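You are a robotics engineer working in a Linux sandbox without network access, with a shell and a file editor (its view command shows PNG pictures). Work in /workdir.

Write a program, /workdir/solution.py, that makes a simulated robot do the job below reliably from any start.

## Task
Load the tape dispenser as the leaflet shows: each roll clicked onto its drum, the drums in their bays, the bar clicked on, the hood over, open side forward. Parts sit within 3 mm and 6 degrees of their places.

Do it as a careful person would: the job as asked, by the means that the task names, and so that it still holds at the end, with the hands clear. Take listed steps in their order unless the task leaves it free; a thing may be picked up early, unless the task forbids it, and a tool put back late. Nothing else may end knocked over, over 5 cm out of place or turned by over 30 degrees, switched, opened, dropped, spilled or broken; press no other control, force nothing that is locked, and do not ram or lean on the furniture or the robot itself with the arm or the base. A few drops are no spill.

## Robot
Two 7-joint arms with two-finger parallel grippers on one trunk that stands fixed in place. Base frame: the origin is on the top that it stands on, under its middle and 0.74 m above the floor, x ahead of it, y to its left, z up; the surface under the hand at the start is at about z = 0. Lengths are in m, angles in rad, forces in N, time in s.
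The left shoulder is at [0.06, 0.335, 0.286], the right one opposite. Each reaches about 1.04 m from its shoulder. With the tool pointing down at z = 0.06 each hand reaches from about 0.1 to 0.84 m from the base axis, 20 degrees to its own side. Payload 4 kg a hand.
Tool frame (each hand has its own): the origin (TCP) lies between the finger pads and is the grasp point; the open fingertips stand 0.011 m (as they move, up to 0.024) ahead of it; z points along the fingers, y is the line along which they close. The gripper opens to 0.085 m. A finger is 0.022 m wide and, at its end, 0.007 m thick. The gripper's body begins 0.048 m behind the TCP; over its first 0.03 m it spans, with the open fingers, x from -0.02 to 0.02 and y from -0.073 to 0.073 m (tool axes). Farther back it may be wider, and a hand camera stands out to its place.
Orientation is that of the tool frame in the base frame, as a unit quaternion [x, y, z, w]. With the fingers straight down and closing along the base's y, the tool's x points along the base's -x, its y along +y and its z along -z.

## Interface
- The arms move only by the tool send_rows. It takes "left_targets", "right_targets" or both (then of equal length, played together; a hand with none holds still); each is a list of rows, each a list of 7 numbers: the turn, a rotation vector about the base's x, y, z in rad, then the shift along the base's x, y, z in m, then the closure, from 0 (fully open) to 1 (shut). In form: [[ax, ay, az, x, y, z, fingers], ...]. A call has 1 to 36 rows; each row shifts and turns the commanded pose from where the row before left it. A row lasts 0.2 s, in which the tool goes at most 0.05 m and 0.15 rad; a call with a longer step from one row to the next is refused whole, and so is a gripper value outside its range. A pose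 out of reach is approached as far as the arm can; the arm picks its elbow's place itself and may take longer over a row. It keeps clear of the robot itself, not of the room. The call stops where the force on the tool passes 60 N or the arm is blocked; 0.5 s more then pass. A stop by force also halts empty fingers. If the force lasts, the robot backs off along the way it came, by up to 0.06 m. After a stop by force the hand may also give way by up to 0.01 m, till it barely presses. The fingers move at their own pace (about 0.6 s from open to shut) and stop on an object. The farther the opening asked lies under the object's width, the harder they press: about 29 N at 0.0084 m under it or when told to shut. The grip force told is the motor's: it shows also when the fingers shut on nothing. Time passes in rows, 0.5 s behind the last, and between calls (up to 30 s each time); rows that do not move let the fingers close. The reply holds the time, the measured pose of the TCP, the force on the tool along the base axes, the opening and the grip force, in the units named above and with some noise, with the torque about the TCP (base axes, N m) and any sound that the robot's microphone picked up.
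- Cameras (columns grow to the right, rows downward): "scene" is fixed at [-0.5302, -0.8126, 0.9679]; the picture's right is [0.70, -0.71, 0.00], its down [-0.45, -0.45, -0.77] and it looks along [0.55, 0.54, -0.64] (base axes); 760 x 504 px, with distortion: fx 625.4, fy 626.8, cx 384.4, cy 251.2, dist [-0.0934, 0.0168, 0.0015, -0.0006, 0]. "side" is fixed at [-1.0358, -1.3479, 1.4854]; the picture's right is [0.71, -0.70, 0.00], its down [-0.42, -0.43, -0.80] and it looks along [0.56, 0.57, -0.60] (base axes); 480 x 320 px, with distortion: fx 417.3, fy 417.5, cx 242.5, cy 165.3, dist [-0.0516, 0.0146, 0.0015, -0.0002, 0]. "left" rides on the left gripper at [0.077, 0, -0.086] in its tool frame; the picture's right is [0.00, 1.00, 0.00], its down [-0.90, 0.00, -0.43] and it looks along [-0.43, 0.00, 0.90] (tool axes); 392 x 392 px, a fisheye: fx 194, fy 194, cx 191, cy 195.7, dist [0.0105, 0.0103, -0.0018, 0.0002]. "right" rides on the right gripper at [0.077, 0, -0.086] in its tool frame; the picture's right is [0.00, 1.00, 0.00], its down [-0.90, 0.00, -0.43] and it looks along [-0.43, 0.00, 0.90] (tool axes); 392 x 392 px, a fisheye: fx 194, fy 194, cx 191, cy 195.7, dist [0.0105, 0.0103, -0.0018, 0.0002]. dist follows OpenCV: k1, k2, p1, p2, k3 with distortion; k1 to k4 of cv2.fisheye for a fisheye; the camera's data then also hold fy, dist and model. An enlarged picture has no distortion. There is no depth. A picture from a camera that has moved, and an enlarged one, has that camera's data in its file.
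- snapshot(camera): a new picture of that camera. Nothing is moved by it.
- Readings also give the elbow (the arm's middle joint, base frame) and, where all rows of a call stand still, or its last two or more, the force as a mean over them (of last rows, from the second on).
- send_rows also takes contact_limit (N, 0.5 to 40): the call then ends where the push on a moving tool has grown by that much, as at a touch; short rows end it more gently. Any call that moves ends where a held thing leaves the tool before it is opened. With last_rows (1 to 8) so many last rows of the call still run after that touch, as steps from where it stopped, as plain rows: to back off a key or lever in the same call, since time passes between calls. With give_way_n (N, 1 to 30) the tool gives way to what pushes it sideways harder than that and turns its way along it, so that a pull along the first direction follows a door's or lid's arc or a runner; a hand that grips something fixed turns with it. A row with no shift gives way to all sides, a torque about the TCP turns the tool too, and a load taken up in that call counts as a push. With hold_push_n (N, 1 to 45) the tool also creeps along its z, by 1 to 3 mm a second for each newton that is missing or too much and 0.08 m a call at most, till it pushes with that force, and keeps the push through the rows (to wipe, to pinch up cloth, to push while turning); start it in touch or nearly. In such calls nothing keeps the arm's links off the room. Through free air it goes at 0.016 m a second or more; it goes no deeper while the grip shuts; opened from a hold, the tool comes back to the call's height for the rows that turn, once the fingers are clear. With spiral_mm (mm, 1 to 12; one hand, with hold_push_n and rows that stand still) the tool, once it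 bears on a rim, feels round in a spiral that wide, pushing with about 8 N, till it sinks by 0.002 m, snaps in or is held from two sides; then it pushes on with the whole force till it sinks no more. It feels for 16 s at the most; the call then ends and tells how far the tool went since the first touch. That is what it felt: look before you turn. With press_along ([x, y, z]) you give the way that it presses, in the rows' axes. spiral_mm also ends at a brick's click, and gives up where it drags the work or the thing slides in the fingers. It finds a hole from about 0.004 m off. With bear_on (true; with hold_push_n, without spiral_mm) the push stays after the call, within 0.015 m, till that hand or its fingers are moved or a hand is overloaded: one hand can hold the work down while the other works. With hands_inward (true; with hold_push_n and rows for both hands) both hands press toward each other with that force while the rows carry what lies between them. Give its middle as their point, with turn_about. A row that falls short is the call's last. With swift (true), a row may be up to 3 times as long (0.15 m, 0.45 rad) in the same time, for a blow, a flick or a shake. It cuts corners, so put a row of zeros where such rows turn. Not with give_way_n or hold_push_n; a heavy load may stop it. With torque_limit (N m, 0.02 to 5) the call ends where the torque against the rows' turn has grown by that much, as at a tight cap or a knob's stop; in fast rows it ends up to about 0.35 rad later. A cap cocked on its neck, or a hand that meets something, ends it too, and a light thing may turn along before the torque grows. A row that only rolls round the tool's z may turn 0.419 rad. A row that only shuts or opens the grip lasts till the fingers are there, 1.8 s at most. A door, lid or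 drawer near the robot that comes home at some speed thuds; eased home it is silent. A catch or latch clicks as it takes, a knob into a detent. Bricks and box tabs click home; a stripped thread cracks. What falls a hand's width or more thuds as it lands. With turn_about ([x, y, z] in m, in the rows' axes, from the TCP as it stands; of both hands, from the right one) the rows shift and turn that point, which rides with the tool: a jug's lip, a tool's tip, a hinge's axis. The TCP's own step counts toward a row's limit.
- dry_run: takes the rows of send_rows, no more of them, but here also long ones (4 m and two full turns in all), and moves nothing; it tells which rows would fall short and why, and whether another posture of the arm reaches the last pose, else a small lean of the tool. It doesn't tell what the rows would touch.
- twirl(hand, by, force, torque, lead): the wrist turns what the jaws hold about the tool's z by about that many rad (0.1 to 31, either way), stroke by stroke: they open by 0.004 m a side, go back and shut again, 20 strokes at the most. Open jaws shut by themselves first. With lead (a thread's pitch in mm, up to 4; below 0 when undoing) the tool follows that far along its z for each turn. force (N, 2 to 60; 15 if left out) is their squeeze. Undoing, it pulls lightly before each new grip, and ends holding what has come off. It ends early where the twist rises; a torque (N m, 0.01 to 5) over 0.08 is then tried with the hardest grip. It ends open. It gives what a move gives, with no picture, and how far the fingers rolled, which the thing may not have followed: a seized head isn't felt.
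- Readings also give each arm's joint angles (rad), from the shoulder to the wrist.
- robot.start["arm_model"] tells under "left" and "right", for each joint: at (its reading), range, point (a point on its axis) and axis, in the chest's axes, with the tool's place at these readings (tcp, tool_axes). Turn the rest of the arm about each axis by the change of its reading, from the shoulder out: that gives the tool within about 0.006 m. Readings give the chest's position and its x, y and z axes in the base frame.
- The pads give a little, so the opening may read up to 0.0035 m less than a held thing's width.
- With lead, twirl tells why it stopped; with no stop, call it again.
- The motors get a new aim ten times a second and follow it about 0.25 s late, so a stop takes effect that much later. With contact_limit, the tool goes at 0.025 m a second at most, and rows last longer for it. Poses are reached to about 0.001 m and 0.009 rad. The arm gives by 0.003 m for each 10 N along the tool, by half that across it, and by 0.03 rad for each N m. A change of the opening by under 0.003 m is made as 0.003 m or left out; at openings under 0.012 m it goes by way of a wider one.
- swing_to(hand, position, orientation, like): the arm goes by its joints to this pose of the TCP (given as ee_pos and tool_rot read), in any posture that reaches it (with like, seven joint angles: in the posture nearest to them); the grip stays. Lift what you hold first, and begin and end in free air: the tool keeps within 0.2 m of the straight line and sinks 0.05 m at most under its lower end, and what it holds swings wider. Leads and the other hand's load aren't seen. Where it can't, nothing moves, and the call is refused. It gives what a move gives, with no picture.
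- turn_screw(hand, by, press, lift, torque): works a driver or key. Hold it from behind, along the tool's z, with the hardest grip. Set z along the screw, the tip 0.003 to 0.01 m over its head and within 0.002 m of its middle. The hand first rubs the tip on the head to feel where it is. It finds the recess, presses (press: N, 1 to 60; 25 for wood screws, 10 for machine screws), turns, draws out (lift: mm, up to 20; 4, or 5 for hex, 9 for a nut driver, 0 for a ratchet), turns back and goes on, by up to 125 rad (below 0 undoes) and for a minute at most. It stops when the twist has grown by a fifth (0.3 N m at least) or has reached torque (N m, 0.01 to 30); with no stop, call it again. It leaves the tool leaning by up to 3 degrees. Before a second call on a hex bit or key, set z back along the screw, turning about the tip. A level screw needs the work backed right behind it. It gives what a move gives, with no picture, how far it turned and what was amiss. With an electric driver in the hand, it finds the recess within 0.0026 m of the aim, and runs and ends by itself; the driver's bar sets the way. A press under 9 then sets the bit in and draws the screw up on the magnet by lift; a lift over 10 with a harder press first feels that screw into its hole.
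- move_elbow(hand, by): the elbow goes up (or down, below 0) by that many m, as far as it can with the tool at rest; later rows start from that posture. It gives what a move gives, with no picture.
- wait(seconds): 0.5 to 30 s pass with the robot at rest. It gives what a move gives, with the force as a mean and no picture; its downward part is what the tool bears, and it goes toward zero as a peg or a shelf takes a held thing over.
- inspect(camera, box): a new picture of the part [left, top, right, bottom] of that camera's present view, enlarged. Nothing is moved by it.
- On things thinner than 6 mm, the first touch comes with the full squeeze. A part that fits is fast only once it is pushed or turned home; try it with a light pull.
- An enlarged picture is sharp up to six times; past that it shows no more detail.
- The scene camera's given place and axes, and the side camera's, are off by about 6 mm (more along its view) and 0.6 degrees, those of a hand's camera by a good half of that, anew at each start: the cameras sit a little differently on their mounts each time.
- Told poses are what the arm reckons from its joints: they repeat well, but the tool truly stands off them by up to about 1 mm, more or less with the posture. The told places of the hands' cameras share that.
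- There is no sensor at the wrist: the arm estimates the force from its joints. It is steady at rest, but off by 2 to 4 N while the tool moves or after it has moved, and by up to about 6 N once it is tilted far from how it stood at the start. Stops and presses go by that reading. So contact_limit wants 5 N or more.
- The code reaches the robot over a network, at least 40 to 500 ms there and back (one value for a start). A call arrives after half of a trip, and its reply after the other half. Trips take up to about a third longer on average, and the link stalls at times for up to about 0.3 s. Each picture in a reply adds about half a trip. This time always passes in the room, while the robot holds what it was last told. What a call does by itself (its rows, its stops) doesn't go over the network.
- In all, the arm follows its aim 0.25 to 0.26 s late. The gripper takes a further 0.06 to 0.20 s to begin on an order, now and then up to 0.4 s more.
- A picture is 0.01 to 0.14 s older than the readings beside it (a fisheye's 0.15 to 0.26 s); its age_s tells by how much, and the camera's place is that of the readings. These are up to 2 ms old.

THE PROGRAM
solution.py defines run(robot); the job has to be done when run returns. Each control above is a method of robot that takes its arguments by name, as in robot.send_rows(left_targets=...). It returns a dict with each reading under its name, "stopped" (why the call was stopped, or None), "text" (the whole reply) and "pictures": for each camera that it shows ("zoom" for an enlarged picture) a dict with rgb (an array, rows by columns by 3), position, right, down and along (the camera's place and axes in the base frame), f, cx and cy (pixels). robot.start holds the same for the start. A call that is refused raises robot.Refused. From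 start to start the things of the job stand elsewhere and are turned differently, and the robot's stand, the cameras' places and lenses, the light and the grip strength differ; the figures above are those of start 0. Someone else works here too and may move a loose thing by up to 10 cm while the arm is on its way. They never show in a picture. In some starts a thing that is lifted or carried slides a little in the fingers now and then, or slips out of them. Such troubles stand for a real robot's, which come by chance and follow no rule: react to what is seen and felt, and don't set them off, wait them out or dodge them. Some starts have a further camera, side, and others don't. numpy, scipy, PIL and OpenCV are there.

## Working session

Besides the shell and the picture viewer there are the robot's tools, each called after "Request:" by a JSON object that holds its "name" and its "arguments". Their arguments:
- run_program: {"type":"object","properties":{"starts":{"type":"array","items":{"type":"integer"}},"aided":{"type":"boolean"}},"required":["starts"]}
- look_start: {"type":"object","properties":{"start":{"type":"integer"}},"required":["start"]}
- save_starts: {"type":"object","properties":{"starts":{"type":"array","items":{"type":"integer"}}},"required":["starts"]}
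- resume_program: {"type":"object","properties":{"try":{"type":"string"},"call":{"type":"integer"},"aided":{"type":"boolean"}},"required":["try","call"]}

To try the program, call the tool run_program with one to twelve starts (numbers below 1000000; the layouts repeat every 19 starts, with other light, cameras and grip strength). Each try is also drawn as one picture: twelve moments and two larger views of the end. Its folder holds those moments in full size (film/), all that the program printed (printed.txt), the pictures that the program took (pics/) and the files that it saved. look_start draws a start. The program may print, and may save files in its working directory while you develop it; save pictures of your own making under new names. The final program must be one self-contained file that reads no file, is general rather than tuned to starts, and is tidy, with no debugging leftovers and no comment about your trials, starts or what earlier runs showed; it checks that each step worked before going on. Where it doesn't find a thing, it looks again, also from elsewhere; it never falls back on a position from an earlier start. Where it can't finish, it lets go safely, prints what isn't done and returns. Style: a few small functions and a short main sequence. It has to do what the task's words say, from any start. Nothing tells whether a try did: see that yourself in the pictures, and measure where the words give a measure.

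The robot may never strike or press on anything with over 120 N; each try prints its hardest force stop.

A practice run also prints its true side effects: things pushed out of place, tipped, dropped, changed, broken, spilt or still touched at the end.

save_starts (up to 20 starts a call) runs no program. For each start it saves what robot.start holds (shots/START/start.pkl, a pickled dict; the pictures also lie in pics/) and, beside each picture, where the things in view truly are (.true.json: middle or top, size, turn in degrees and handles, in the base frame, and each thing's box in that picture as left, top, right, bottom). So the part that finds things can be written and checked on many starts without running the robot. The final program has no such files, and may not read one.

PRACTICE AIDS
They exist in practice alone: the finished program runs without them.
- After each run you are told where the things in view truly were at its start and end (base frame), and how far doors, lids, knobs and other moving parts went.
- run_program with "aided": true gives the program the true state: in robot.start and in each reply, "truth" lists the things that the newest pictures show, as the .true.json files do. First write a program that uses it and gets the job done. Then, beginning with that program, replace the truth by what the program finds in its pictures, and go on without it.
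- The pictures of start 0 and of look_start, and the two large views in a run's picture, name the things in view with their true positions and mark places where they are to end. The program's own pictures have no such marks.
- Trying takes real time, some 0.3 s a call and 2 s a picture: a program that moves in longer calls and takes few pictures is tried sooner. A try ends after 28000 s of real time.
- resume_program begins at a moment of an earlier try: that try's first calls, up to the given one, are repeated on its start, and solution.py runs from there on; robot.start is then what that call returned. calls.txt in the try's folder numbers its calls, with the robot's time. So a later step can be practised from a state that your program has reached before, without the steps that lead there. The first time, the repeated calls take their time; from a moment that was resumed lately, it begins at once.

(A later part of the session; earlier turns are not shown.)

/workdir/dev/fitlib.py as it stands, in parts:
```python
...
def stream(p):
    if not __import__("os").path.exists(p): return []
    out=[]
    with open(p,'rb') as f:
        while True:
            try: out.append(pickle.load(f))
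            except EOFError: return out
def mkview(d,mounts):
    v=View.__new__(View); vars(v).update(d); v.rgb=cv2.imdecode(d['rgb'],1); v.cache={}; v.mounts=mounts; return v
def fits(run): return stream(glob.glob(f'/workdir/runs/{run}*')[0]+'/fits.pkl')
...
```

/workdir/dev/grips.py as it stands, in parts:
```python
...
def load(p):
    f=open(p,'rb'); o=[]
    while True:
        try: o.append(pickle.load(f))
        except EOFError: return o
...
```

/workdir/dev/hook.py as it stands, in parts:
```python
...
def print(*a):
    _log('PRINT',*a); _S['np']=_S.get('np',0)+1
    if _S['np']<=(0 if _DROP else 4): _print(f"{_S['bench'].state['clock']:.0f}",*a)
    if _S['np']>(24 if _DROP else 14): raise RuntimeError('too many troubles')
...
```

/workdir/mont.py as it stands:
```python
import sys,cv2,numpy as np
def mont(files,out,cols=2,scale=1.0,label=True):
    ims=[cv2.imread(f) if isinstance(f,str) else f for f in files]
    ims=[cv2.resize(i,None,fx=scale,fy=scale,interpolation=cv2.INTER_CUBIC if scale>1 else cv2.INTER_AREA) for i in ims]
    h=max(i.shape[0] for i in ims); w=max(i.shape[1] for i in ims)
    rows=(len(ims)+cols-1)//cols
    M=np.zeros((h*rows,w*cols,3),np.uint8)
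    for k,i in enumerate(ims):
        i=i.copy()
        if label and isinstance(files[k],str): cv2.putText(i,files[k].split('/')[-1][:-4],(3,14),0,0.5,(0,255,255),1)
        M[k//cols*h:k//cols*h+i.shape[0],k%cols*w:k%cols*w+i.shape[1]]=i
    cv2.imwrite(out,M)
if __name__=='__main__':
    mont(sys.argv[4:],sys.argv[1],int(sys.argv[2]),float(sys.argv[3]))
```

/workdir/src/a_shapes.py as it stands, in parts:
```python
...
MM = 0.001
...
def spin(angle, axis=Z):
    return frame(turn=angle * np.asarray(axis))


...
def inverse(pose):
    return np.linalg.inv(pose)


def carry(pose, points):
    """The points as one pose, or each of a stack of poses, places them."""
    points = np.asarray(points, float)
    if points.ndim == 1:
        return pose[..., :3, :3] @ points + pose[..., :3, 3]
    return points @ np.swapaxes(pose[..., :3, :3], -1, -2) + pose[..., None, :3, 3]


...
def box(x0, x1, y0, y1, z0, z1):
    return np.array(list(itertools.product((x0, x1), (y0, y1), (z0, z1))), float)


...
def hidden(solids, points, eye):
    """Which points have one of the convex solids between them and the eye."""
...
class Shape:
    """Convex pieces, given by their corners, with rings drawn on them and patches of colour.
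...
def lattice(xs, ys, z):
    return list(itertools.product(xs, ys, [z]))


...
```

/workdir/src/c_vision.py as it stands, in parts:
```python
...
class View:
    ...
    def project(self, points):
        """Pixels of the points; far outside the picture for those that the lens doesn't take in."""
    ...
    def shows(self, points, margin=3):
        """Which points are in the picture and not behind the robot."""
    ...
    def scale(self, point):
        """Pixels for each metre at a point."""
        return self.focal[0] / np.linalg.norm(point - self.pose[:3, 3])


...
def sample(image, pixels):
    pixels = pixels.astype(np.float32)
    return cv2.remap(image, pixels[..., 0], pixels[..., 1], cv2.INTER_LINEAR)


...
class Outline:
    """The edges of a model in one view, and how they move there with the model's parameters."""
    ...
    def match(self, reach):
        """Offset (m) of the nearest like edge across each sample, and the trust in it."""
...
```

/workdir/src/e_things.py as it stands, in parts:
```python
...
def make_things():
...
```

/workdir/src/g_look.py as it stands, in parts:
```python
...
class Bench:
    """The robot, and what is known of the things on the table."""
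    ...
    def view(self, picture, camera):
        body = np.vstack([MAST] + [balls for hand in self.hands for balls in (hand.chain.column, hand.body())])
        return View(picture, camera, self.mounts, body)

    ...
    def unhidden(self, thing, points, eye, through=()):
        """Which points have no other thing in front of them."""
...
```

```bash
cd /workdir; python3 dev/rollstat.py 044 | grep -E 'start|TROUBLE|<<<'; awk '$1>=600 && $1<=1420' runs/033_start47/log.txt | grep -E 'PRINT|pick|hand_over|put|set_down|offsets|find' | cut -c1-90 | head -60
```

```text
044_start52
    12 TROUBLE
    12 TROUBLE
    12 TROUBLE
    12 TROUBLE
    12 TROUBLE
    12 TROUBLE
    12 TROUBLE
044_start54
044_start55
044_start56
    12 TROUBLE
    12 TROUBLE
    12 TROUBLE
    12 TROUBLE
    12 TROUBLE
    12 TROUBLE
    12 TROUBLE
    12 TROUBLE
    12 TROUBLE
    12 TROUBLE
044_start57
044_start58
    36 TROUBLE
044_start59
044_start60
  634.9 PRINT the red drum has fallen over; beginning the step anew
  634.9 set_down left
  662.3   offsets red drum 537.1 -5.5 149.6
  662.3   offsets red drum 467.3 -5.0 149.6
  662.3   offsets red drum 411.3 -4.6 149.6
  662.3   offsets red drum 411.3 -4.6 149.6
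  662.3 pick red drum
  678.8 hand_over left
  719.6 hand_over right
  753.9 hand_over left
  782.6 hand_over right
  812.6 hand_over left
  848.1 hand_over right
  873.8 hand_over left
  903.5 hand_over right
  934.7 hand_over left
  964.2 hand_over right
  994.2 hand_over left
 1027.3 hand_over right
 1055.9 hand_over left
 1084.6 hand_over right
 1114.1 hand_over left
 1152.8 hand_over right
 1182.6 hand_over left
 1209.4 hand_over right
 1244.9 hand_over left
 1279.7 hand_over right
 1322.9 hand_over left
 1351.5 hand_over right
 1380.2 hand_over left
 1407.3 PRINT the red drum wouldn't go into its place; beginning the step anew
 1407.3 set_down right
```

```bash
cd /workdir; grep -E 'hood|judge' runs/044_start58/log.txt | grep -A1 hood | cut -c1-150 | head -40
```

```text
  134.5 study hood [ 0.3  -0.61  0.07]
  147.7 judge 
  147.7   fit#25 hood r2 share 0.73 d [-2.06 -3.6  -0.6 ] 2.1deg err [ 0.04  1.1  -1.1 ] tilt 0.4/0 yaw 14.9/15.0 0.1s
  147.7   fit#26 hood r2 share 0.74 d [-0.02  0.07  0.15] 0.1deg err [ 0.01  1.18 -0.95] tilt 0.5/0 yaw -165.1/15.0 0.1s
  147.7   fit#27 hood* r2 share 0.31 d [-0.08  0.3   0.02] 0.1deg err [-0.04  1.4  -1.08] tilt 0.4/0 yaw 14.9/15.0 0.0s
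  147.7   fit#28 hood* r2 share 0.46 d [ 0.16 -0.31  0.01] 0.0deg err [ 0.17  0.87 -0.94] tilt 0.5/0 yaw -165.1/15.0 0.0s
  147.7   fit#29 hood r2 share 0.74 d [0.02 0.02 0.06] 0.0deg err [ 0.03  1.2  -0.9 ] tilt 0.6/0 yaw -165.1/15.0 0.1s
  147.7  -> judge 0.74 0.08
--
  828.5   offsets hood 355.7 -12.7 111.6
  828.5 pick hood
  837.4   fit#161 hood r1 share 0.79 d [ 0.94 -0.76  0.43] 0.8deg err [ 0.97  0.44 -0.47] tilt 0.6/0 yaw -165.0/15.0 0.1s
  839.3   fit#162 hood r1 share 0.78 d [-0.66  0.13 -0.12] 0.2deg err [ 0.31  0.57 -0.59] tilt 0.6/0 yaw -164.9/15.0 0.1s
  846.6 put hood right
  861.3   fit#163 hood r1 share 0.56 d [ 0.37 -0.37 -0.84] 0.8deg err [ 0.24  1.01 -0.83] tilt 0.3/0 yaw 82.7/-97.0 0.1s
  861.3   fit#164 hood r1 share 0.57 d [ 0.32 -0.35 -0.9 ] 0.8deg err [ 0.2   1.03 -0.89] tilt 0.3/0 yaw 82.7/-97.0 0.0s
  868.2   fit#167 hood r1 share 0.62 d [-0.2   0.24 -0.16] 0.5deg err [ 0.08  1.29 -1.68] tilt 0.8/0 yaw 83.7/-96.0 0.1s
  868.2   fit#168 hood r1 share 0.62 d [-0.2   0.24 -0.16] 0.5deg err [ 0.08  1.29 -1.69] tilt 0.8/0 yaw 83.7/-96.0 0.1s
  877.0   fit#171 hood r1 share 0.80 d [ 0.29 -0.23  0.41] 0.6deg err [ 0.63  0.18 -0.58] tilt 0.8/1 yaw 83.3/-96.0 0.1s
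  885.1   fit#174 hood r1 share 0.85 d [ 0.42  0.55 -1.22] 0.3deg err [ 0.25  1.21 -1.97] tilt 0.3/0 yaw 83.5/-96.0 0.1s
  885.1   offsets hood 0.7 -1.2 0.3
```

```bash
cd /workdir; awk '$1>=170' runs/044_start54/log.txt | grep -v 'fit#.*\*' | cut -c1-160 | head -64
```

```text
  178.7 judge 
  178.7   fit#37 12 mm roll l2 share 0.42 d [ 2.52  0.74 -0.67] 0.8deg err [ 3.47  3.65 -0.97] tilt 0.4/0 yaw -0.7/-23.0 0.1s
  178.7  -> judge 0.42 0.10
  178.7 travel left [ 0.13  0.36 -0.    2.16 -0.55  1.21 -0.25] [0.23 0.15 0.19] 42deg
  189.8 judge 
  189.8   fit#40 12 mm roll l3 share 0.40 d [ 1.76 -6.46 -0.43] 0.2deg err [ 2.71 -3.55 -0.73] tilt 0.1/0 yaw -0.1/-23.0 0.2s
  189.8  -> judge 0.40 0.07
  189.8 travel left [1.6  0.59 0.   1.72 0.32 1.5  0.27] [0.15 0.04 0.19] 42deg
  199.3 judge 
  199.3   fit#43 12 mm roll l4 share 0.34 d [ 3.5   0.01 -0.9 ] 0.1deg err [ 4.45  2.92 -1.2 ] tilt 0.1/0 yaw -0.0/-23.0 0.2s
  199.3  -> judge 0.34 0.05
  199.3  -> study False
  199.3 study 12 mm roll [ 0.18 -0.04  0.01]
  199.3 judge 
  199.3   fit#46 12 mm roll r1 share 0.62 d [4.49 2.47 7.59] 0.9deg err [  -6.56 -134.62    7.29] tilt 0.6/0 yaw -0.7/-23.0 0.1s
  199.3  -> judge 0.62 -0.33
  199.3 travel left [1.47 0.5  0.   1.62 0.23 1.34 0.36] [ 0.16 -0.04  0.2 ] 22deg
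  204.1 judge 
  204.1   fit#49 12 mm roll l2 share 0.37 d [4.73 3.77 3.48] 0.6deg err [  -6.32 -133.32    3.18] tilt 0.6/0 yaw -0.1/-23.0 0.1s
  204.1  -> judge 0.37 -0.20
  204.1  -> study False
  204.1 study 12 mm roll [ 0.14 -0.56  0.01]
  204.1 travel right [-0.74  0.13  0.    2.21  0.29  1.11 -0.05] [ 0.15 -0.52  0.2 ] 22deg
  210.9 judge 
  210.9   fit#52 12 mm roll r1 share 0.50 d [15.32  5.85  3.88] 0.2deg err [ -31.72 -651.24    3.58] tilt 0.1/0 yaw 0.2/-23.0 0.1s
  210.9  -> judge 0.50 -0.47
  210.9 travel right [-1.65  0.17 -0.    2.14 -0.41  1.04 -1.27] [ 0.15 -0.59  0.2 ] 22deg
  215.9 judge 
  215.9   fit#55 12 mm roll r2 share 0.45 d [13.1   7.7   5.44] 1.7deg err [ -33.95 -649.39    5.14] tilt 0.4/0 yaw -1.6/-23.0 0.1s
  215.9  -> judge 0.45 -0.15
  215.9  -> study False
  215.9   cands [(0.159, 0.35, 0.06), (0.024, 0.4, 0.09), (0.022, 0.3, 0.09), (0.014, 0.56, 0.17)] 1.4s
  215.9 study red drum [0.35 0.06 0.03]
  215.9 judge 
  215.9   fit#58 red drum l1 share 0.81 d [-3.7   3.32 -0.99] 3.6deg err [-2.65  3.35 -4.99] tilt 0.1/0 yaw 45.5/-89.0 0.1s
  215.9  -> judge 0.81 0.81
  215.9  -> study True
  215.9   cands [(0.347, 0.19, 0.1), (0.307, 0.18, -0.04), (0.297, 0.15, -0.56), (0.037, -0.03, -0.41)] 0.7s
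  215.9 study 24 mm roll [0.19 0.1  0.01]
  215.9 judge 
  215.9   fit#59 24 mm roll l1 share 0.45 d [ 1.2   1.8  -0.93] 1.1deg err [  7.54 139.04  -1.23] tilt 0.1/0 yaw 1.0/-176.0 0.1s
  215.9  -> judge 0.45 -0.25
  215.9 travel left [1.48 0.16 0.   2.13 0.44 1.01 1.42] [0.19 0.07 0.21] 22deg
  223.3 judge 
  223.3   fit#62 24 mm roll l2 share 0.36 d [ 1.25  1.38 -0.92] 0.7deg err [  7.59 138.62  -1.22] tilt 0.1/0 yaw 0.7/-176.0 0.1s
  223.3  -> judge 0.36 -0.26
  223.3  -> study False
  223.3 study 24 mm roll [ 0.18 -0.04  0.01]
  223.3 judge 
  223.3   fit#65 24 mm roll l1 share 0.92 d [10.05 -0.38 -0.77] 0.8deg err [ 8.38  0.86 -1.07] tilt 0.3/0 yaw -0.7/-176.0 0.1s
  223.3  -> judge 0.92 0.16
  223.3  -> study True
  223.3   cands [(0.157, 0.48, 0.05), (0.038, 0.47, 0.01), (0.016, 0.48, 0.1), (0.01, 0.58, -1.08)] 2.1s
  223.3 study blue drum [0.48 0.05 0.03]
  223.3 travel left [0.79 0.29 0.   1.89 0.47 0.84 0.82] [0.43 0.1  0.22] 22deg
  229.5 judge 
  229.5   fit#68 blue drum l1 share 0.82 d [ 5.26  5.56 -0.97] 2.4deg err [ 3.17  5.75 -0.97] tilt 0.4/0 yaw 79.5/-55.0 0.1s
  229.5  -> judge 0.82 0.82
  229.5  -> study True
  229.5   cands [(0.311, 0.15, -0.56), (0.276, 0.19, 0.1), (0.207, 0.18, -0.04), (0.035, -0.02, -0.42)] 0.0s
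  229.5 study 36 mm roll [ 0.15 -0.56  0.02]
  229.5 judge 
  229.5   fit#69 36 mm roll r1 share 0.99 d [2.6  0.72 2.73] 0.5deg err [-1.09 -0.01  2.43] tilt 0.5/0 yaw 0.2/163.0 0.1s
  229.5  -> judge 0.99 0.43
```

```bash
cd /workdir; awk '$1<=170' runs/044_start54/log.txt | grep -v 'fit#.*\*' | cut -c1-160 | head -52; grep -h 'calibrate \[' runs/0[2-4]*/log.txt | sed 's/.*calibrate//' | tr -d '[]' | awk '{n++; a=sqrt($1*$1+$2*$2+$3*$3); b=sqrt($4*$4+$5*$5+$6*$6); print a,b}' | sort -n | tail -8
```

```text
    2.5 travel left [0.71 0.12 0.   1.3  0.   1.72 2.1 ] [0.33 0.09 0.44] 0deg
    4.3 travel left [0.71 0.12 0.   1.3  0.   1.72 0.  ] [0.33 0.09 0.44] 0deg
   12.1 travel left [ 0.71  0.12  0.    1.3   0.    1.72 -2.1 ] [0.33 0.09 0.44] 0deg
   20.0 travel right [-0.44  0.12  0.    1.3   0.    1.72 -2.1 ] [ 0.39 -0.48  0.44] 0deg
   22.4 travel right [-0.44  0.12  0.    1.3   0.    1.72 -0.  ] [ 0.39 -0.48  0.44] 0deg
   30.2 travel right [-0.44  0.12  0.    1.3   0.    1.72  2.1 ] [ 0.39 -0.48  0.44] 0deg
   37.9   cands [(0.305, 0.59, -0.23), (0.247, 0.6, -0.29), (0.198, 0.6, -0.33), (0.194, 0.7, -0.22)] 8.1s
   37.9   fit#1 leaflet r8 share 0.49 d [ 0.18 -2.18  0.51] 0.8deg err [0.94 0.52 0.51] tilt 0.3/0 yaw -84.9/-86.0 0.3s
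   37.9   fit#2 leaflet r8 share 0.29 d [-0.71 15.86 -3.03] 0.7deg err [  4.06 -41.44  -3.03] tilt 0.6/0 yaw -85.9/-86.0 0.2s
   37.9   fit#3 leaflet r8 share 0.32 d [ 1.06 -5.18  1.22] 1.7deg err [   9.86 -102.96    1.22] tilt 0.5/0 yaw -85.6/-86.0 0.2s
   37.9   fit#4 leaflet r8 share 0.21 d [-6.31 -2.84 -1.2 ] 0.3deg err [100.91   6.7   -1.2 ] tilt 0.2/0 yaw 95.3/-86.0 0.2s
   37.9   fit#5 leaflet r8 share 0.27 d [-0.27  5.68  0.39] 1.9deg err [  12.54 -132.1     0.39] tilt 0.6/0 yaw -85.8/-86.0 0.2s
   37.9   fit#6 leaflet r8 share 0.12 d [ 8.17 -6.48  1.05] 10.9deg err [-56.57  14.58   1.05] tilt 0.5/0 yaw 82.7/-86.0 0.3s
   37.9   cands [(0.229, 0.3, -0.27), (0.086, 0.39, -0.25), (0.032, 0.33, -0.39), (0.015, 0.22, -0.14)] 7.6s
   37.9   fit#7 dispenser r8 share 0.36 d [-2.74 -5.74 -4.18] 1.0deg err [-1.67  2.08 -4.18] tilt 0.4/0 yaw 27.8/28.0 0.6s
   37.9   fit#8 dispenser r8 share 0.10 d [ 1.77  0.49 -0.59] 4.3deg err [94.12 35.54 -0.59] tilt 0.4/0 yaw 6.4/28.0 0.6s
   37.9   fit#9 dispenser r8 share 0.06 d [-6.31 -9.29 -1.54] 4.9deg err [  22.09 -112.37   -1.54] tilt 0.1/0 yaw 108.0/28.0 0.6s
   37.9   fit#10 dispenser r8 share 0.06 d [-15.29  28.35  -1.29] 6.9deg err [-94.62 174.82  -1.29] tilt 0.2/0 yaw -55.3/28.0 0.6s
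   37.9   fit#11 dispenser r8 share 0.04 d [-18.19   7.77  -0.83] 6.6deg err [  83.48 -181.38   -0.83] tilt 0.1/0 yaw 81.8/28.0 0.6s
   37.9   fit#12 dispenser r8 share 0.37 d [-2.18 -1.07 -1.22] 2.5deg err [282.93  99.06  -1.22] tilt 0.4/0 yaw 94.3/28.0 0.3s
   37.9 calibrate left
   37.9 travel left [ 1.06  0.69  0.    1.2   0.29  0.97 -1.84] [ 0.45 -0.2   0.22] 22deg
   63.0   fit#13 dispenser l1 share 0.78 d [-2.25  0.07 -0.15] 0.4deg err [280.68  99.13  -1.37] tilt 0.5/0 yaw 94.0/28.0 0.1s
   63.0   fit#14 dispenser l1 share 0.49 d [-2.25  0.22 -1.27] 0.4deg err [280.68  99.28  -2.5 ] tilt 0.6/0 yaw -86.0/28.0 0.1s
   63.0 travel left [ 0.8   0.94  0.    0.69 -0.    1.51 -0.17] [ 0.52 -0.14  0.2 ] 0deg
   70.1   fit#15 dispenser l1 share 0.83 d [ 2.36  0.16 -0.68] 0.0deg err [283.05  99.29  -2.05] tilt 0.6/0 yaw 93.9/28.0 0.1s
   70.1 travel left [1.24 0.09 0.   1.69 0.68 0.97 1.51] [ 0.37 -0.07  0.41] 42deg
   77.0   fit#16 dispenser l1 share 0.00 d [10.71  1.7   1.45] 0.3deg err [293.75 100.99  -0.6 ] tilt 0.7/0 yaw 94.2/28.0 0.1s
   77.0 travel left [1.28 0.79 0.   1.   0.74 1.44 0.58] [ 0.43 -0.18  0.28] 42deg
   82.6   fit#17 dispenser l1 share 0.00 d [8.5  2.02 0.01] 0.2deg err [291.54 101.31  -2.04] tilt 0.4/0 yaw 93.7/28.0 0.0s
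   82.6 travel left [ 0.51  0.19 -0.    1.77 -0.63  0.62 -2.1 ] [ 0.49 -0.03  0.35] 42deg
   93.1   fit#18 dispenser l1 share 0.96 d [ 1.58  0.75 -0.32] 0.2deg err [284.63 100.04  -2.37] tilt 0.6/0 yaw 94.1/28.0 0.1s
   93.1 travel left [ 0.59  0.75 -0.    0.79 -0.35  1.45 -1.19] [ 0.54 -0.12  0.32] 22deg
   96.9   fit#19 dispenser l1 share 0.73 d [-3.4  -0.24  1.14] 0.1deg err [281.22  99.8   -1.23] tilt 0.5/0 yaw 94.1/28.0 0.0s
   96.9 travel left [ 0.36  0.61 -0.    0.68 -0.38  1.76  0.19] [0.55 0.02 0.43] 22deg
  102.8   fit#20 dispenser l1 share 0.72 d [ 0.26  0.   -0.08] 0.1deg err [281.48  99.8   -1.31] tilt 0.5/0 yaw 94.0/28.0 0.0s
  102.8  -> calibrate [ 2.29 -1.03  2.92] [ 0.15 -0.3  -0.17]
  102.8 calibrate right
  102.8 travel right [0.38 0.27 0.   1.81 0.35 0.81 1.32] [ 0.53 -0.23  0.25] 22deg
  106.4   fit#21 dispenser r1 share 0.97 d [ 1.39  0.23 -0.15] 0.1deg err [284.09  98.91  -4.66] tilt 0.7/0 yaw 94.1/28.0 0.1s
  106.4 travel right [-0.22  0.52 -0.    1.33 -0.35  1.46  0.93] [ 0.54 -0.33  0.28] 22deg
  109.8   fit#22 dispenser r1 share 0.95 d [ 0.65  0.05 -0.18] 0.0deg err [284.75  98.95  -4.84] tilt 0.7/0 yaw 94.1/28.0 0.0s
  109.8 travel right [0.9  0.9  0.   0.84 0.68 1.68 2.34] [ 0.56 -0.01  0.26] 42deg
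  120.8   fit#23 dispenser r1 share 0.97 d [-3.   -0.29 -0.28] 0.4deg err [281.75  98.67  -5.12] tilt 1.1/0 yaw 94.2/28.0 0.0s
  120.8 travel right [-0.51  0.18 -0.    2.15 -0.9   1.02  0.33] [ 0.43 -0.29  0.25] 42deg
  130.3   fit#24 dispenser r1 share 0.46 d [-0.01 -1.25 -0.72] 0.2deg err [281.73  97.41  -5.84] tilt 1.3/0 yaw 94.1/28.0 0.1s
  130.3 travel right [0.54 0.69 0.   1.1  0.29 1.61 0.05] [ 0.53 -0.15  0.25] 22deg
  135.1   fit#25 dispenser r1 share 0.98 d [ 1.51  0.11 -0.55] 0.0deg err [283.25  97.52  -6.39] tilt 1.3/0 yaw 94.1/28.0 0.0s
  135.1  -> calibrate [-1.42  0.28 -0.7 ] [-0.13  0.03  0.03]
  135.1 travel left [-0.09 -0.4  -0.    2.12 -0.    1.42  0.72] [0.21 0.34 0.32] 0deg
  137.9 travel right [ 1.01 -0.09 -0.    2.14 -0.02  0.71  0.85] [ 0.24 -0.02  0.27] 22deg
  141.8 travel right [-0.82  0.4   0.    1.33  0.    1.41 -1.06] [ 0.38 -0.68  0.31] 0deg
8.24795 0.303645
8.2665 0.49295
8.52496 0.108167
8.57152 0.234521
8.66541 0.506754
9.90128 0.301496
11.7434 0.24779
12.0603 0.196469
```

```bash
cd /workdir; cat dev/fitlib.py; cat src/c_vision.py; for d in runs/0[2-4]*; do grep -A8 'study hood' $d/log.txt 2>/dev/null | grep 'hood\*' | head -2 | awk -v d=${d##*/} '{printf "%s ", $6} END{if(NR) printf "| "}'; done; cd runs/044_start58; python3 ../../mont.py /tmp/m.png 2 1 f027.jpg f028.jpg
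```

```text
import pickle,glob,sys,numpy as np,cv2
exec(''.join(open(f).read() for f in sorted(glob.glob('/workdir/src/*.py'))))
np.set_printoptions(suppress=True,linewidth=200,precision=2)
def stream(p):
    if not __import__("os").path.exists(p): return []
    out=[]
    with open(p,'rb') as f:
        while True:
            try: out.append(pickle.load(f))
            except EOFError: return out
def mkview(d,mounts):
    v=View.__new__(View); vars(v).update(d); v.rgb=cv2.imdecode(d['rgb'],1); v.cache={}; v.mounts=mounts; return v
def fits(run): return stream(glob.glob(f'/workdir/runs/{run}*')[0]+'/fits.pkl')
def stretch(rgb,s=1.5):
    im=cv2.resize(rgb[:,:,::-1],None,fx=s,fy=s,interpolation=cv2.INTER_CUBIC).astype(np.float32)
    g=cv2.GaussianBlur(im,(0,0),40); return (128+2.5*(im-g)).clip(0,255).astype(np.uint8)
# ---------------------------------------------------------------- pictures

def camera_pose(picture):
    axes = np.column_stack([picture["right"], picture["down"], picture["along"]])
    return frame(picture["position"], Rotation.from_matrix(axes).as_rotvec())


class View:
    """A picture with its camera, and the balls of the robot that may be in the way."""

    def __init__(self, picture, camera, mounts, body):
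        self.rgb, self.camera, self.mounts = picture["rgb"], camera, mounts
        self.told = camera_pose(picture)
        self.focal = np.array([picture["f"], picture.get("fy", picture["f"])])
        self.middle = np.array([picture["cx"], picture["cy"]])
        self.model, self.lens = picture.get("model"), picture.get("dist")
        self.size = np.array(self.rgb.shape[1::-1])
        self.body = body[np.linalg.norm(body[:, :3] - picture["position"], axis=1) > body[:, 3] + 0.02]
        self.cache = {}

    @property
    def pose(self):
        return self.told @ self.mounts[self.camera]

    def project(self, points):
        """Pixels of the points; far outside the picture for those that the lens doesn't take in."""
        pose = self.pose
        local = (points - pose[:3, 3]) @ pose[:3, :3]
        flat = local[..., :2] / np.maximum(local[..., 2:], 1e-6)
        square = np.sum(flat * flat, -1, keepdims=True).clip(1e-12, 9)
        if self.model == "fisheye":
            angle = np.arctan(np.sqrt(square))
            flat = flat * angle * np.polyval([*self.lens[::-1], 1], angle * angle) / np.sqrt(square)
        elif self.model:
            k1, k2, p1, p2, k3 = self.lens
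            skew = np.array([p2, p1])
            flat = flat * (np.polyval([k3, k2, k1, 1], square) + 2 * flat @ skew[:, None]) + square * skew
        return np.where(square < 3.5, flat * self.focal + self.middle, -1e4)

    def shows(self, points, margin=3):
        """Which points are in the picture and not behind the robot."""
        pixels = self.project(points)
        shown = np.all((pixels > margin) & (pixels < self.size - 1 - margin), 1)
        eye = self.pose[:3, 3]
        rays, centres = points[shown] - eye, self.body[:, :3] - eye
        along = unit(rays) @ centres.T
        gap = self.body[:, 3] ** 2 - np.sum(centres * centres, 1) + along ** 2
        front = along - np.sqrt(gap.clip(0)) < np.linalg.norm(rays, axis=1, keepdims=True)
        shown[shown] = ~np.any((gap > 0) & (along > 0) & front, 1)
        return shown

    def edge_field(self, blur):
        """The structure tensor of the picture, with the level of its grain."""
        if blur not in self.cache:
            self.cache[blur] = edge_tensor(self.rgb.astype(np.float32), blur)
        return self.cache[blur]

    def edge_pull(self, width):
        """The directions of the picture's edges, smeared over so many pixels."""
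        tensor, grain = self.edge_field(1.2)
        return cv2.GaussianBlur(tensor[..., 1:] / (tensor[..., :1] + 8 * grain), (0, 0), max(0.8, width))

    def scale(self, point):
        """Pixels for each metre at a point."""
        return self.focal[0] / np.linalg.norm(point - self.pose[:3, 3])


def edge_tensor(image, blur):
    """For each pixel the edge's energy and its direction, as cosine and sine of twice the angle."""
    image = cv2.GaussianBlur(image, (0, 0), blur)
    across, down = cv2.Sobel(image, -1, 1, 0), cv2.Sobel(image, -1, 0, 1)
    xx, yy, xy = (cv2.transform(product, np.ones((1, 3), np.float32))
                  for product in (across * across, down * down, across * down))
    return np.dstack([xx + yy, xx - yy, 2 * xy]), float(np.median((xx + yy)[::3, ::3])) + 1e-6


def sample(image, pixels):
    pixels = pixels.astype(np.float32)
    return cv2.remap(image, pixels[..., 0], pixels[..., 1], cv2.INTER_LINEAR)


def doubled(normals):
    return np.stack([normals[..., 0] ** 2 - normals[..., 1] ** 2, 2 * normals[..., 0] * normals[..., 1]], -1)


# ---------------------------------------------------------------- fitting a model to close views

class Outline:
    """The edges of a model in one view, and how they move there with the model's parameters."""

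    def __init__(self, view, edges, place, values):
        self.view = view
        points = place(values, edges[:, 0])
        self.pixels = view.project(points)
        along = unit(view.project(place(values, edges[:, 0] + 0.1 * MM * edges[:, 1])) - self.pixels)
        self.normals = along[:, ::-1] * (1, -1)
        self.rates = np.stack([(view.project(place(values + nudge, edges[:, 0])) - self.pixels) / 1e-5
                               for nudge in 1e-5 * np.eye(len(values))], -1).clip(-1e5, 1e5)
        self.scale = view.scale(points.mean(0))

    def support(self, steps, slack):
        """How well the picture's edges bear out each of many steps of the parameters."""
        field = self.view.edge_pull(slack * self.scale)
        some = slice(None, None, 1 + len(self.pixels) // 250)
        pixels = self.pixels[some] + np.moveaxis(self.rates[some] @ steps.T, -1, 0)
        return np.sum(sample(field, pixels) * doubled(self.normals[some]), (1, 2)) * some.step

    def match(self, reach):
        """Offset (m) of the nearest like edge across each sample, and the trust in it."""
        tensor, grain = self.view.edge_field(1.0)
        span = max(2.0, round(reach * self.scale))
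        offsets = np.arange(-span, span + 0.1, 0.5)
        line = sample(tensor, self.pixels[:, None] + offsets[:, None] * self.normals[:, None])
        response = np.sum(line[..., 1:] * doubled(self.normals)[:, None], -1)
        before, here, after = response[:, :-2], response[:, 1:-1], response[:, 2:]
        trust = (here / (line[:, 1:-1, 0] + 6 * grain) * (here >= before) * (here > after)).clip(0)
        merit = trust * np.exp(-0.7 * (offsets[1:-1] / span) ** 2) * here.clip(1e-9) ** 0.15
        best = np.arange(len(merit)), merit.argmax(1)
        vertex = (before - after)[best] / (before - 2 * here + after)[best].clip(None, -1e-9)
        return (offsets[1:-1][best[1]] + 0.25 * vertex.clip(-1, 1)) / self.scale, trust[best]


def fit(views, edges_in, place, spread):
    """The parameters that lay a model's edges on those of the pictures, and the share that fits.

    place(values, points) puts model points into the room; spread tells how far each value
    may be from zero. A random search that narrows is followed by robust least squares.
    """
    def outlines(values):
        return [Outline(view, edges, place, values) for view, edges in shown if len(edges) > 5]

    values, cover = np.zeros(len(spread)), np.diag(spread ** 2)
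    shown = [(view, edges_in(values, view)) for view in views]
    for slack in (2.0, 1.5, 1.1, 0.8, 0.6, 0.4):
        if not (lines := outlines(values)):
            return values, 0.0
        steps = np.vstack([0 * values, RANDOM.multivariate_normal(0 * values, cover, 1200)])
        merit = sum(line.support(steps, slack * MM) for line in lines)
        merit *= np.exp(-0.02 * np.mean(((values + steps) / spread) ** 2, 1))
        best = steps[np.argsort(-merit)[:24]]
        cover = 1.5 * np.cov(best.T) + 0.08 * cover
        values = values + best[0]
    shown = [(view, edges_in(values, view)) for view in views]
    for reach in (2.0, 1.5, 1.0, 1.0, 0.8):
        if not (lines := outlines(values)):
            return values, 0.0
        rates = np.vstack([np.einsum("ni,nij->nj", k.normals, k.rates) / k.scale for k in lines])
        offset, trust = np.hstack([line.match(reach * MM) for line in lines])
        pixel = np.hstack([np.full(len(k.pixels), max(1 / k.scale, 0.3 * MM)) for k in lines])
        step = 0 * values
        for _ in range(5):
            weight = trust ** 2 / (pixel ** 2 * reach + (offset - rates @ step) ** 2) / 8
            step = np.linalg.solve(rates.T @ (rates * weight[:, None]) + np.diag(spread ** -2.0),
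                                   rates.T @ (weight * offset) - values / spread ** 2)
        values = values + step
    return values, float(np.mean((trust > 0.4) & (np.abs(offset - rates @ step) < 0.25 * MM + 0.7 * pixel)))


0.07 0.40 | 0.40 0.04 | 0.10 0.65 | 0.24 0.82 | 0.15 0.13 | 0.03 0.37 | 0.09 0.40 | 0.16 0.87 | 0.04 0.54 | 0.00 0.40 | 0.74 0.07 | 0.04 0.41 | 0.38 0.62 | 0.32 0.06 | 0.00 0.42 | 0.03 0.37 | 0.26 0.06 | 0.11 0.48 | 0.07 0.60 | 0.81 0.44 | 0.58 0.15 | 0.03 0.49 | 0.03 0.41 | 0.12 0.39 | 0.15 0.36 | 0.38 0.83 | 0.04 0.34 | 0.06 0.58 | 0.04 0.57 | 0.60 0.19 | 0.36 0.00 | 0.07 0.60 | 0.04 0.64 | 0.10 0.79 | 0.33 0.06 | 0.72 0.11 | 0.02 0.82 | 0.04 0.54 | 0.01 0.54 | 0.03 0.68 | 0.31 0.46 | 0.01 0.44 | 0.04 0.57 | 
```

View /tmp/m.png

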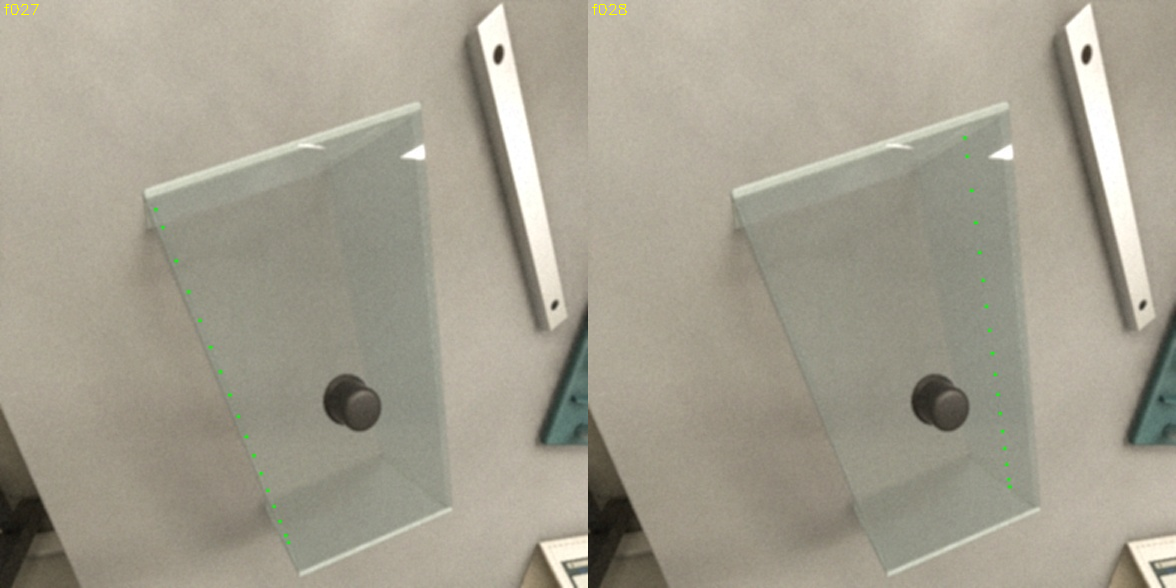

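```bash
cd /workdir; cat > dev/hoodtest.py <<'EOF'
exec(open('/workdir/dev/fitlib.py').read())
import os
P='/tmp/hoods.pkl'
if not os.path.exists(P):
    C=[]
    for d in sorted(glob.glob('/workdir/runs/0[1-4]*')):
        F=stream(d+'/fits.pkl'); seen=set()
        for i,f in enumerate(F):
            if f['name']=='hood' and not f['rival'] and f['truth'] and f['share']>.45 and i>0 and F[i-1]['rival'] and F[i-1]['name']=='hood':
                C.append((os.path.basename(d),f))
    pickle.dump(C,open(P,'wb'))
C=pickle.load(open(P,'rb'))
SHEETS=Shape([box(-92,92,-55,55,109,112),box(-92,-89,-55,55,0,112),box(89,92,-55,55,0,112),box(-92,92,52,55,0,112),box(-92,92,-55,-52,75,112)],{})
T=make_things()
def evidence(view,pose,things):
    grid=carry(pose,np.array(lattice(np.arange(-.25,.25,.005),np.arange(-.2,.2,.005),0)))
    eye=view.pose[:3,3]; grid=grid[view.shows(grid)]
    for n,p in things.items():
        if p is not None and n!='hood': grid=grid[~hidden(T[n].shape.solids,carry(inverse(p),grid),carry(inverse(p),eye))]
    counts=[sum(hidden([s],carry(inverse(p),grid),carry(inverse(p),eye)).astype(int) for s in SHEETS.solids) for p in (pose,pose@spin(np.pi))]
    inner=(counts[0]+counts[1]>0)
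    near=cKDTree(grid[inner]).query(grid)[0]<.015
    grid=grid[near]; counts=[c[near] for c in counts]; differ=counts[0]!=counts[1]
    col=np.log(sample(cv2.GaussianBlur(view.rgb.astype(np.float32),(0,0),1.5),view.project(grid)[None])[0]+5)
    out=[]
    for feat in (col[:,:1]-col[:,1:2], col[:,:1]-col[:,1:], col):
        res=[]
        for c in counts:
            A=np.c_[np.ones(len(c)),grid[:,:2]-pose[:2,3],c]; w=np.ones(len(c))
            for _ in range(6):
                r=np.linalg.norm(feat-A@np.linalg.lstsq(A*w[:,None],feat*w[:,None],rcond=None)[0],axis=1); w=1/np.sqrt(r+.003)
            res.append(r)
        out.append(np.sum(np.sign(res[1]-res[0])[differ])/(differ.sum()+50))
    return np.array(out),differ.sum()
rows=[]
for name,f in C:
    pose=f['pose']; yaw=np.degrees(np.arctan2(pose[1,0],pose[0,0]))
    wrong=np.cos(np.radians(yaw-f['truth']['yaw']))<0
    if wrong: pose=pose@spin(np.pi)
    E=[evidence(mkview(v,f['mounts']),pose,f['things']) for v in f['views']]
    rows+=[e for e,n in E]
    if wrong or min(e.min() for e,n in E)<.15: print(name,'WRONG' if wrong else '',f"z{pose[2,3]*1000:.0f}",*[f'{e}/{n}' for e,n in E])
rows=np.array(rows); print(len(C),len(rows),np.percentile(rows,(0,5,25,50),axis=0))
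EOF
python3 dev/hoodtest.py
```

```text
025_start14  z-1 [0.58 0.52 0.14]/253 [0.53 0.43 0.23]/969
025_start14  z11 [ 0.03  0.03 -0.07]/8 [0.52 0.39 0.54]/138Traceback (most recent call last):
  File "/workdir/dev/hoodtest.py", line 40, in <module>
    E=[evidence(mkview(v,f['mounts']),pose,f['things']) for v in f['views']]
       ~~~~~~~~^^^^^^^^^^^^^^^^^^^^^^^^^^^^^^^^^^^^^^^^
  File "/workdir/dev/hoodtest.py", line 24, in evidence
    col=np.log(sample(cv2.GaussianBlur(view.rgb.astype(np.float32),(0,0),1.5),view.project(grid)[None])[0]+5)
               ~~~~~~^^^^^^^^^^^^^^^^^^^^^^^^^^^^^^^^^^^^^^^^^^^^^^^^^^^^^^^^^^^^^^^^^^^^^^^^^^^^^^^^^^
  File "<string>", line 488, in sample
cv2.error: OpenCV(4.12.0) /io/opencv/modules/imgproc/src/imgwarp.cpp:1703: error: (-215:Assertion failed) !_map1.empty() in function 'remap'
```

```bash
cd /workdir; sed -i 's/    inner=(counts\[0\]+counts\[1\]>0)/    inner=(counts[0]+counts[1]>0)\n    if inner.sum()<20: return np.zeros(3),0/' dev/hoodtest.py; python3 dev/hoodtest.py
```

```text
025_start14  z-1 [0.58 0.52 0.14]/253 [0.53 0.43 0.23]/969
025_start14  z11 [ 0.03  0.03 -0.07]/8 [0.52 0.39 0.54]/138
025_start14 WRONG z93 [ 0.23  0.15 -0.06]/1445 [-0.36 -0.38 -0.15]/1840 [0. 0. 0.]/0
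025_start14 WRONG z89 [0. 0. 0.]/0 [0.1  0.14 0.16]/1680
025_start14 WRONG z97 [0.01 0.09 0.3 ]/2244 [-0.1  -0.01 -0.11]/1729 [-0.17 -0.18  0.03]/1095
025_start14 WRONG z93 [ 0.04  0.1  -0.05]/1445 [-0.31 -0.39 -0.14]/1840 [0. 0. 0.]/0
025_start14 WRONG z88 [0. 0. 0.]/0 [0.11 0.4  0.27]/1681
025_start14 WRONG z91 [-0.05  0.03  0.23]/1544 [0. 0. 0.]/0 [-0.17  0.16 -0.03]/1553
025_start17  z0 [0.18 0.07 0.59]/496 [0.38 0.45 0.58]/294
026_start15  z-0 [0.29 0.26 0.25]/251 [-0.07  0.47 -0.2 ]/350
026_start15  z-0 [0.35 0.29 0.12]/245 [-0.14  0.42 -0.3 ]/338 [0.43 0.41 0.48]/492
026_start23  z-0 [0.43 0.4  0.1 ]/253 [0.73 0.72 0.19]/1183 [ 0.56  0.57 -0.04]/360
026_start27  z-1 [0.41 0.47 0.58]/464 [0.63 0.61 0.14]/1102
027_start22  z1 [0.72 0.7  0.09]/206 [0.53 0.48 0.71]/358
027_start24  z1 [-0.01 -0.15  0.51]/296 [0.5  0.53 0.59]/468
027_start30  z61 [ 0.04 -0.18 -0.13]/1623 [ 0.12  0.08 -0.  ]/2509 [ 0.02 -0.   -0.2 ]/1889
027_start30  z101 [0. 0. 0.]/0 [0. 0. 0.]/0 [ 0.05 -0.01  0.17]/1649
027_start30  z100 [0. 0. 0.]/0 [-0.02 -0.01 -0.04]/1705 [0. 0. 0.]/0
029_start32  z-1 [ 0.18 -0.09  0.64]/400 [ 0.04 -0.19  0.53]/255
029_start33  z-0 [0.47 0.48 0.12]/254 [0.45 0.4  0.48]/951
029_start36  z-0 [0.23 0.   0.47]/299 [0.47 0.17 0.21]/937
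033_start41  z-1 [0.17 0.19 0.07]/206 [0.59 0.56 0.75]/357
033_start42  z0 [0.22 0.14 0.59]/429 [0.3  0.37 0.11]/462
033_start44  z-0 [0.34 0.18 0.39]/340 [0.58 0.39 0.09]/1102
033_start47  z0 [ 0.65  0.73 -0.07]/254 [0.51 0.42 0.1 ]/1088
039_start48  z1 [0.49 0.47 0.44]/797 [ 0.55  0.58 -0.07]/253
039_start50  z1 [0.54 0.43 0.69]/332 [ 0.02 -0.07  0.4 ]/348
044_start54  z2 [0.61 0.6  0.15]/860 [0.32 0.25 0.53]/559
044_start55  z-1 [0.72 0.74 0.16]/253 [ 0.18  0.09 -0.39]/896
044_start58 WRONG z-0 [0.57 0.58 0.46]/292 [0.68 0.69 0.71]/297
044_start60  z-1 [0.68 0.71 0.12]/208 [0.58 0.56 0.7 ]/354
58 127 [[-0.36 -0.39 -0.39]
 [-0.07 -0.08 -0.13]
 [ 0.18  0.15  0.11]
 [ 0.43  0.4   0.35]]
```

```bash
cd /workdir; python3 - <<'EOF'
s=open('dev/hoodtest.py').read()
a=s.index('def evidence'); b=s.index('rows=[]')
s=s[:a]+'''def evidence(view,pose,things):
    eye=view.pose[:3,3]
    spots=carry(pose,lattice(np.arange(-.25,.25,.003),np.arange(-.2,.2,.003),0))
    pairs=np.vstack([spots,spots+.008*pose[:3,1]])
    ok=view.shows(pairs)
    counts=[sum(hidden([s],carry(inverse(p),pairs),carry(inverse(p),eye)).astype(int) for s in SHEETS.solids).reshape(2,-1) for p in (pose,pose@spin(np.pi))]
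    ok=ok.reshape(2,-1).all(0)
    A,B=[(c[1]-c[0])[ok] for c in counts]
    same=(A==B)&(np.abs(A)==1)
    if same.sum()<10: return np.zeros(3),0
    col=np.log(sample(cv2.GaussianBlur(view.rgb.astype(np.float32),(0,0),2),view.project(pairs).reshape(2,-1,2)[:,ok])+5)
    d=col[1]-col[0]; out=[]
    for feat in (d[:,:1]-d[:,1:2], d[:,:1]-d[:,1:], d):
        step=np.median(feat[same]*A[same,None],0)
        r=[np.linalg.norm(feat-c[:,None]*step,axis=1) for c in (A,B)]
        out.append(np.sum(np.sign(r[1]-r[0]))/((A!=B).sum()+50))
    return np.array(out),(A!=B).sum()
'''+s[b:].replace("for name,f in C:","for name,f in [c for c in C if c[1]['pose'][2,3]<.02]:").replace("<.15","<.2")
open('dev/hoodtest2.py','w').write(s)
EOF
python3 dev/hoodtest2.py
```

```text
025_start14  z-1 [0.59 0.53 0.01]/879 [ 0.56  0.54 -0.39]/844
025_start14  z11 [-0.29 -0.27  0.  ]/879 [-0.25 -0.35  0.07]/857
025_start16  z-2 [ 0.42  0.45 -0.23]/877 [0.47 0.45 0.02]/763
026_start15  z-0 [0.57 0.37 0.09]/700 [ 0.16  0.29 -0.02]/864
026_start15  z-0 [ 0.55 -0.2   0.04]/815 [0.09 0.29 0.05]/791 [ 0.51  0.57 -0.09]/769
026_start21  z-0 [0.56 0.55 0.4 ]/878 [-0.53 -0.57 -0.11]/910
026_start23  z0 [0.5  0.59 0.14]/828 [0.56 0.58 0.34]/842
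026_start23  z-0 [ 0.55  0.52 -0.18]/802 [-0.57 -0.51  0.24]/979 [ 0.29  0.31 -0.24]/855
026_start25  z-0 [0.31 0.3  0.34]/803 [0.51 0.49 0.13]/809
026_start27  z-1 [0.6  0.62 0.46]/846 [ 0.45  0.47 -0.23]/906
027_start20  z2 [0.47 0.45 0.36]/706 [ 0.41  0.4  -0.23]/854
027_start22  z1 [ 0.53 -0.28  0.19]/771 [0.37 0.36 0.58]/546
027_start24  z1 [0.16 0.12 0.73]/534 [0.41 0.45 0.2 ]/903
027_start26  z-0 [0.34 0.34 0.5 ]/603 [-0.3  -0.43 -0.16]/901
027_start30  z-1 [-0.44 -0.43 -0.06]/833 [0.45 0.4  0.33]/841
029_start32  z-1 [0.26 0.22 0.33]/766 [0.13 0.16 0.32]/602
029_start33  z-0 [0.61 0.59 0.4 ]/879 [ 0.32  0.33 -0.18]/920
029_start35  z0 [0.53 0.64 0.15]/797 [0.56 0.53 0.65]/869
029_start36  z-0 [0.38 0.4  0.43]/463 [ 0.46  0.53 -0.18]/933
029_start39  z-1 [0.28 0.27 0.66]/602 [0.17 0.11 0.22]/672
033_start38  z1 [ 0.33  0.31 -0.26]/857 [0.57 0.6  0.51]/879
033_start40  z0 [0.52 0.43 0.66]/880 [-0.37 -0.34 -0.03]/824
033_start41  z-1 [0.48 0.43 0.08]/831 [0.36 0.41 0.53]/472
033_start43  z-0 [0.51 0.52 0.15]/790 [0.41 0.34 0.59]/671
033_start44  z-0 [0.67 0.64 0.2 ]/645 [ 0.51 -0.41 -0.16]/983
033_start47  z0 [0.59 0.6  0.25]/797 [ 0.5  -0.4  -0.07]/980
039_start48  z1 [ 0.46  0.45 -0.16]/698 [ 0.39 -0.19 -0.15]/800
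039_start49  z-0 [ 0.58  0.54 -0.15]/879 [0.52 0.43 0.45]/949
039_start50  z1 [ 0.25  0.26 -0.52]/705 [ 0.44  0.41 -0.1 ]/953
039_start51  z0 [ 0.49 -0.27  0.28]/784 [0.18 0.06 0.5 ]/970
039_start53  z0 [0.54 0.41 0.03]/824 [0.46 0.44 0.45]/887
044_start52  z1 [0.24 0.26 0.41]/667 [-0.42 -0.13  0.13]/879
044_start54  z2 [ 0.47  0.51 -0.08]/663 [ 0.71  0.76 -0.1 ]/779
044_start55  z-1 [0.74 0.75 0.28]/742 [ 0.26  0.24 -0.16]/847
044_start56  z0 [ 0.48  0.53 -0.28]/800 [0.6  0.59 0.05]/875
044_start57  z0 [ 0.33  0.32 -0.14]/828 [0.52 0.   0.57]/880
044_start58 WRONG z-0 [0.24 0.26 0.69]/664 [0.39 0.37 0.15]/523
044_start59  z-0 [0.38 0.38 0.5 ]/739 [ 0.48 -0.41 -0.07]/985
044_start60  z-1 [ 0.62  0.18 -0.04]/851 [0.45 0.46 0.53]/475
58 102 [[-0.57 -0.57 -0.52]
 [-0.3  -0.41 -0.23]
 [ 0.32  0.26 -0.06]
 [ 0.47  0.42  0.24]]
```

```bash
cd /workdir; cat > dev/hoodtest3.py <<'EOF'
exec(open('/workdir/dev/fitlib.py').read())
C=pickle.load(open('/tmp/hoods.pkl','rb'))
T=make_things(); hood=T['hood']
class B:
    things=T; unhidden=Bench.unhidden
foot=Shape([box(-89,89,53,53.1,0,.1)],{},drawn=[box(-89,89,53,53.1,0,.1)],step=12)
xs=np.arange(-80,81,8)
def line(y,z): return np.array([[(x*MM,y*MM,z*MM),X,Y,Z] for x in xs])
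def ev(view,pose):
    out=[]
    lines={(k,s):line(s*y,z) for s in (1,-1) for k,(y,z) in enumerate(((-53.5,75),(53.5,0),(53.5,110.5)))}
    px={k:view.project(carry(pose,l[:,0])) for k,l in lines.items()}
    for (k,s),l in lines.items():
        if k==2: continue
        others=np.vstack([view.project(carry(pose,np.linspace(m[0,0]*(1.3,1,1),m[-1,0]*(1.3,1,1),200))) for kk,m in lines.items() if kk!=(k,s)])
        pts=carry(pose,l[:,0])
        ok=view.shows(pts)&B().unhidden(hood,pts,view.pose[:3,3])&(cdist(px[k,s],others).min(1)>5*MM*view.scale(pts[0]))
        if ok.sum()<3: out.append(np.nan); continue
        o,t=Outline(view,l[ok],lambda v,p:carry(pose,p),np.zeros(1)).match(3*MM)
        out.append(np.mean((t>.3)&(np.abs(o-np.median(o))<.8*MM)))
    return np.array(out)
R=[]
for name,f in [c for c in C if c[1]['pose'][2,3]<.02]:
    pose=f['pose']; yaw=np.degrees(np.arctan2(pose[1,0],pose[0,0]))
    if np.cos(np.radians(yaw-f['truth']['yaw']))<0: pose=pose@spin(np.pi)
    for n,p in f['things'].items(): T[n].pose=p
    E=np.array([ev(mkview(v,f['mounts']),pose) for v in f['views']]); R+=list(E)
    lead=np.nansum(E[:,:2])-np.nansum(E[:,2:])
    if lead<1 or '58' in name: print(name,f'{lead:.2f}',*E)
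print(np.nanpercentile(R,(5,25,50,75,95),axis=0),np.isnan(R).mean(0))
EOF
python3 dev/hoodtest3.py
```

```text
025_start13 0.76 [0.48 0.62 0.   0.  ] [ nan 0.38 0.   0.71]
025_start14 0.52 [0.29  nan 0.38  nan] [0.62  nan 0.    nan]
026_start15 0.32 [0.1 0.  0.  0. ] [0.19 0.29 0.25 0.  ]
027_start20 0.95 [0.43 0.1  0.   0.  ] [0.24 0.19 0.   0.  ]
027_start24 0.52 [0.    nan  nan 0.05] [0.43 0.29 0.1  0.05]
029_start32 0.71 [0.24 0.52 0.   0.05] [nan  0.  0. nan]
033_start43 0.72 [0.11 0.05 0.   0.  ] [0.95 0.67 1.   0.05]
039_start45 0.86 [0.52 0.   0.05 0.  ] [0.48  nan  nan 0.1 ]
039_start50 0.86 [0.25 0.62 0.1  0.05] [0.19 0.   0.05 0.  ]
044_start58 0.95 [0.  0.9 nan 0.1] [ nan 0.14 0.    nan]
[[0.   0.   0.   0.  ]
 [0.24 0.19 0.   0.  ]
 [0.57 0.43 0.   0.  ]
 [0.76 0.67 0.   0.05]
 [1.   0.95 0.26 0.1 ]] [0.09 0.05 0.07 0.09]
```

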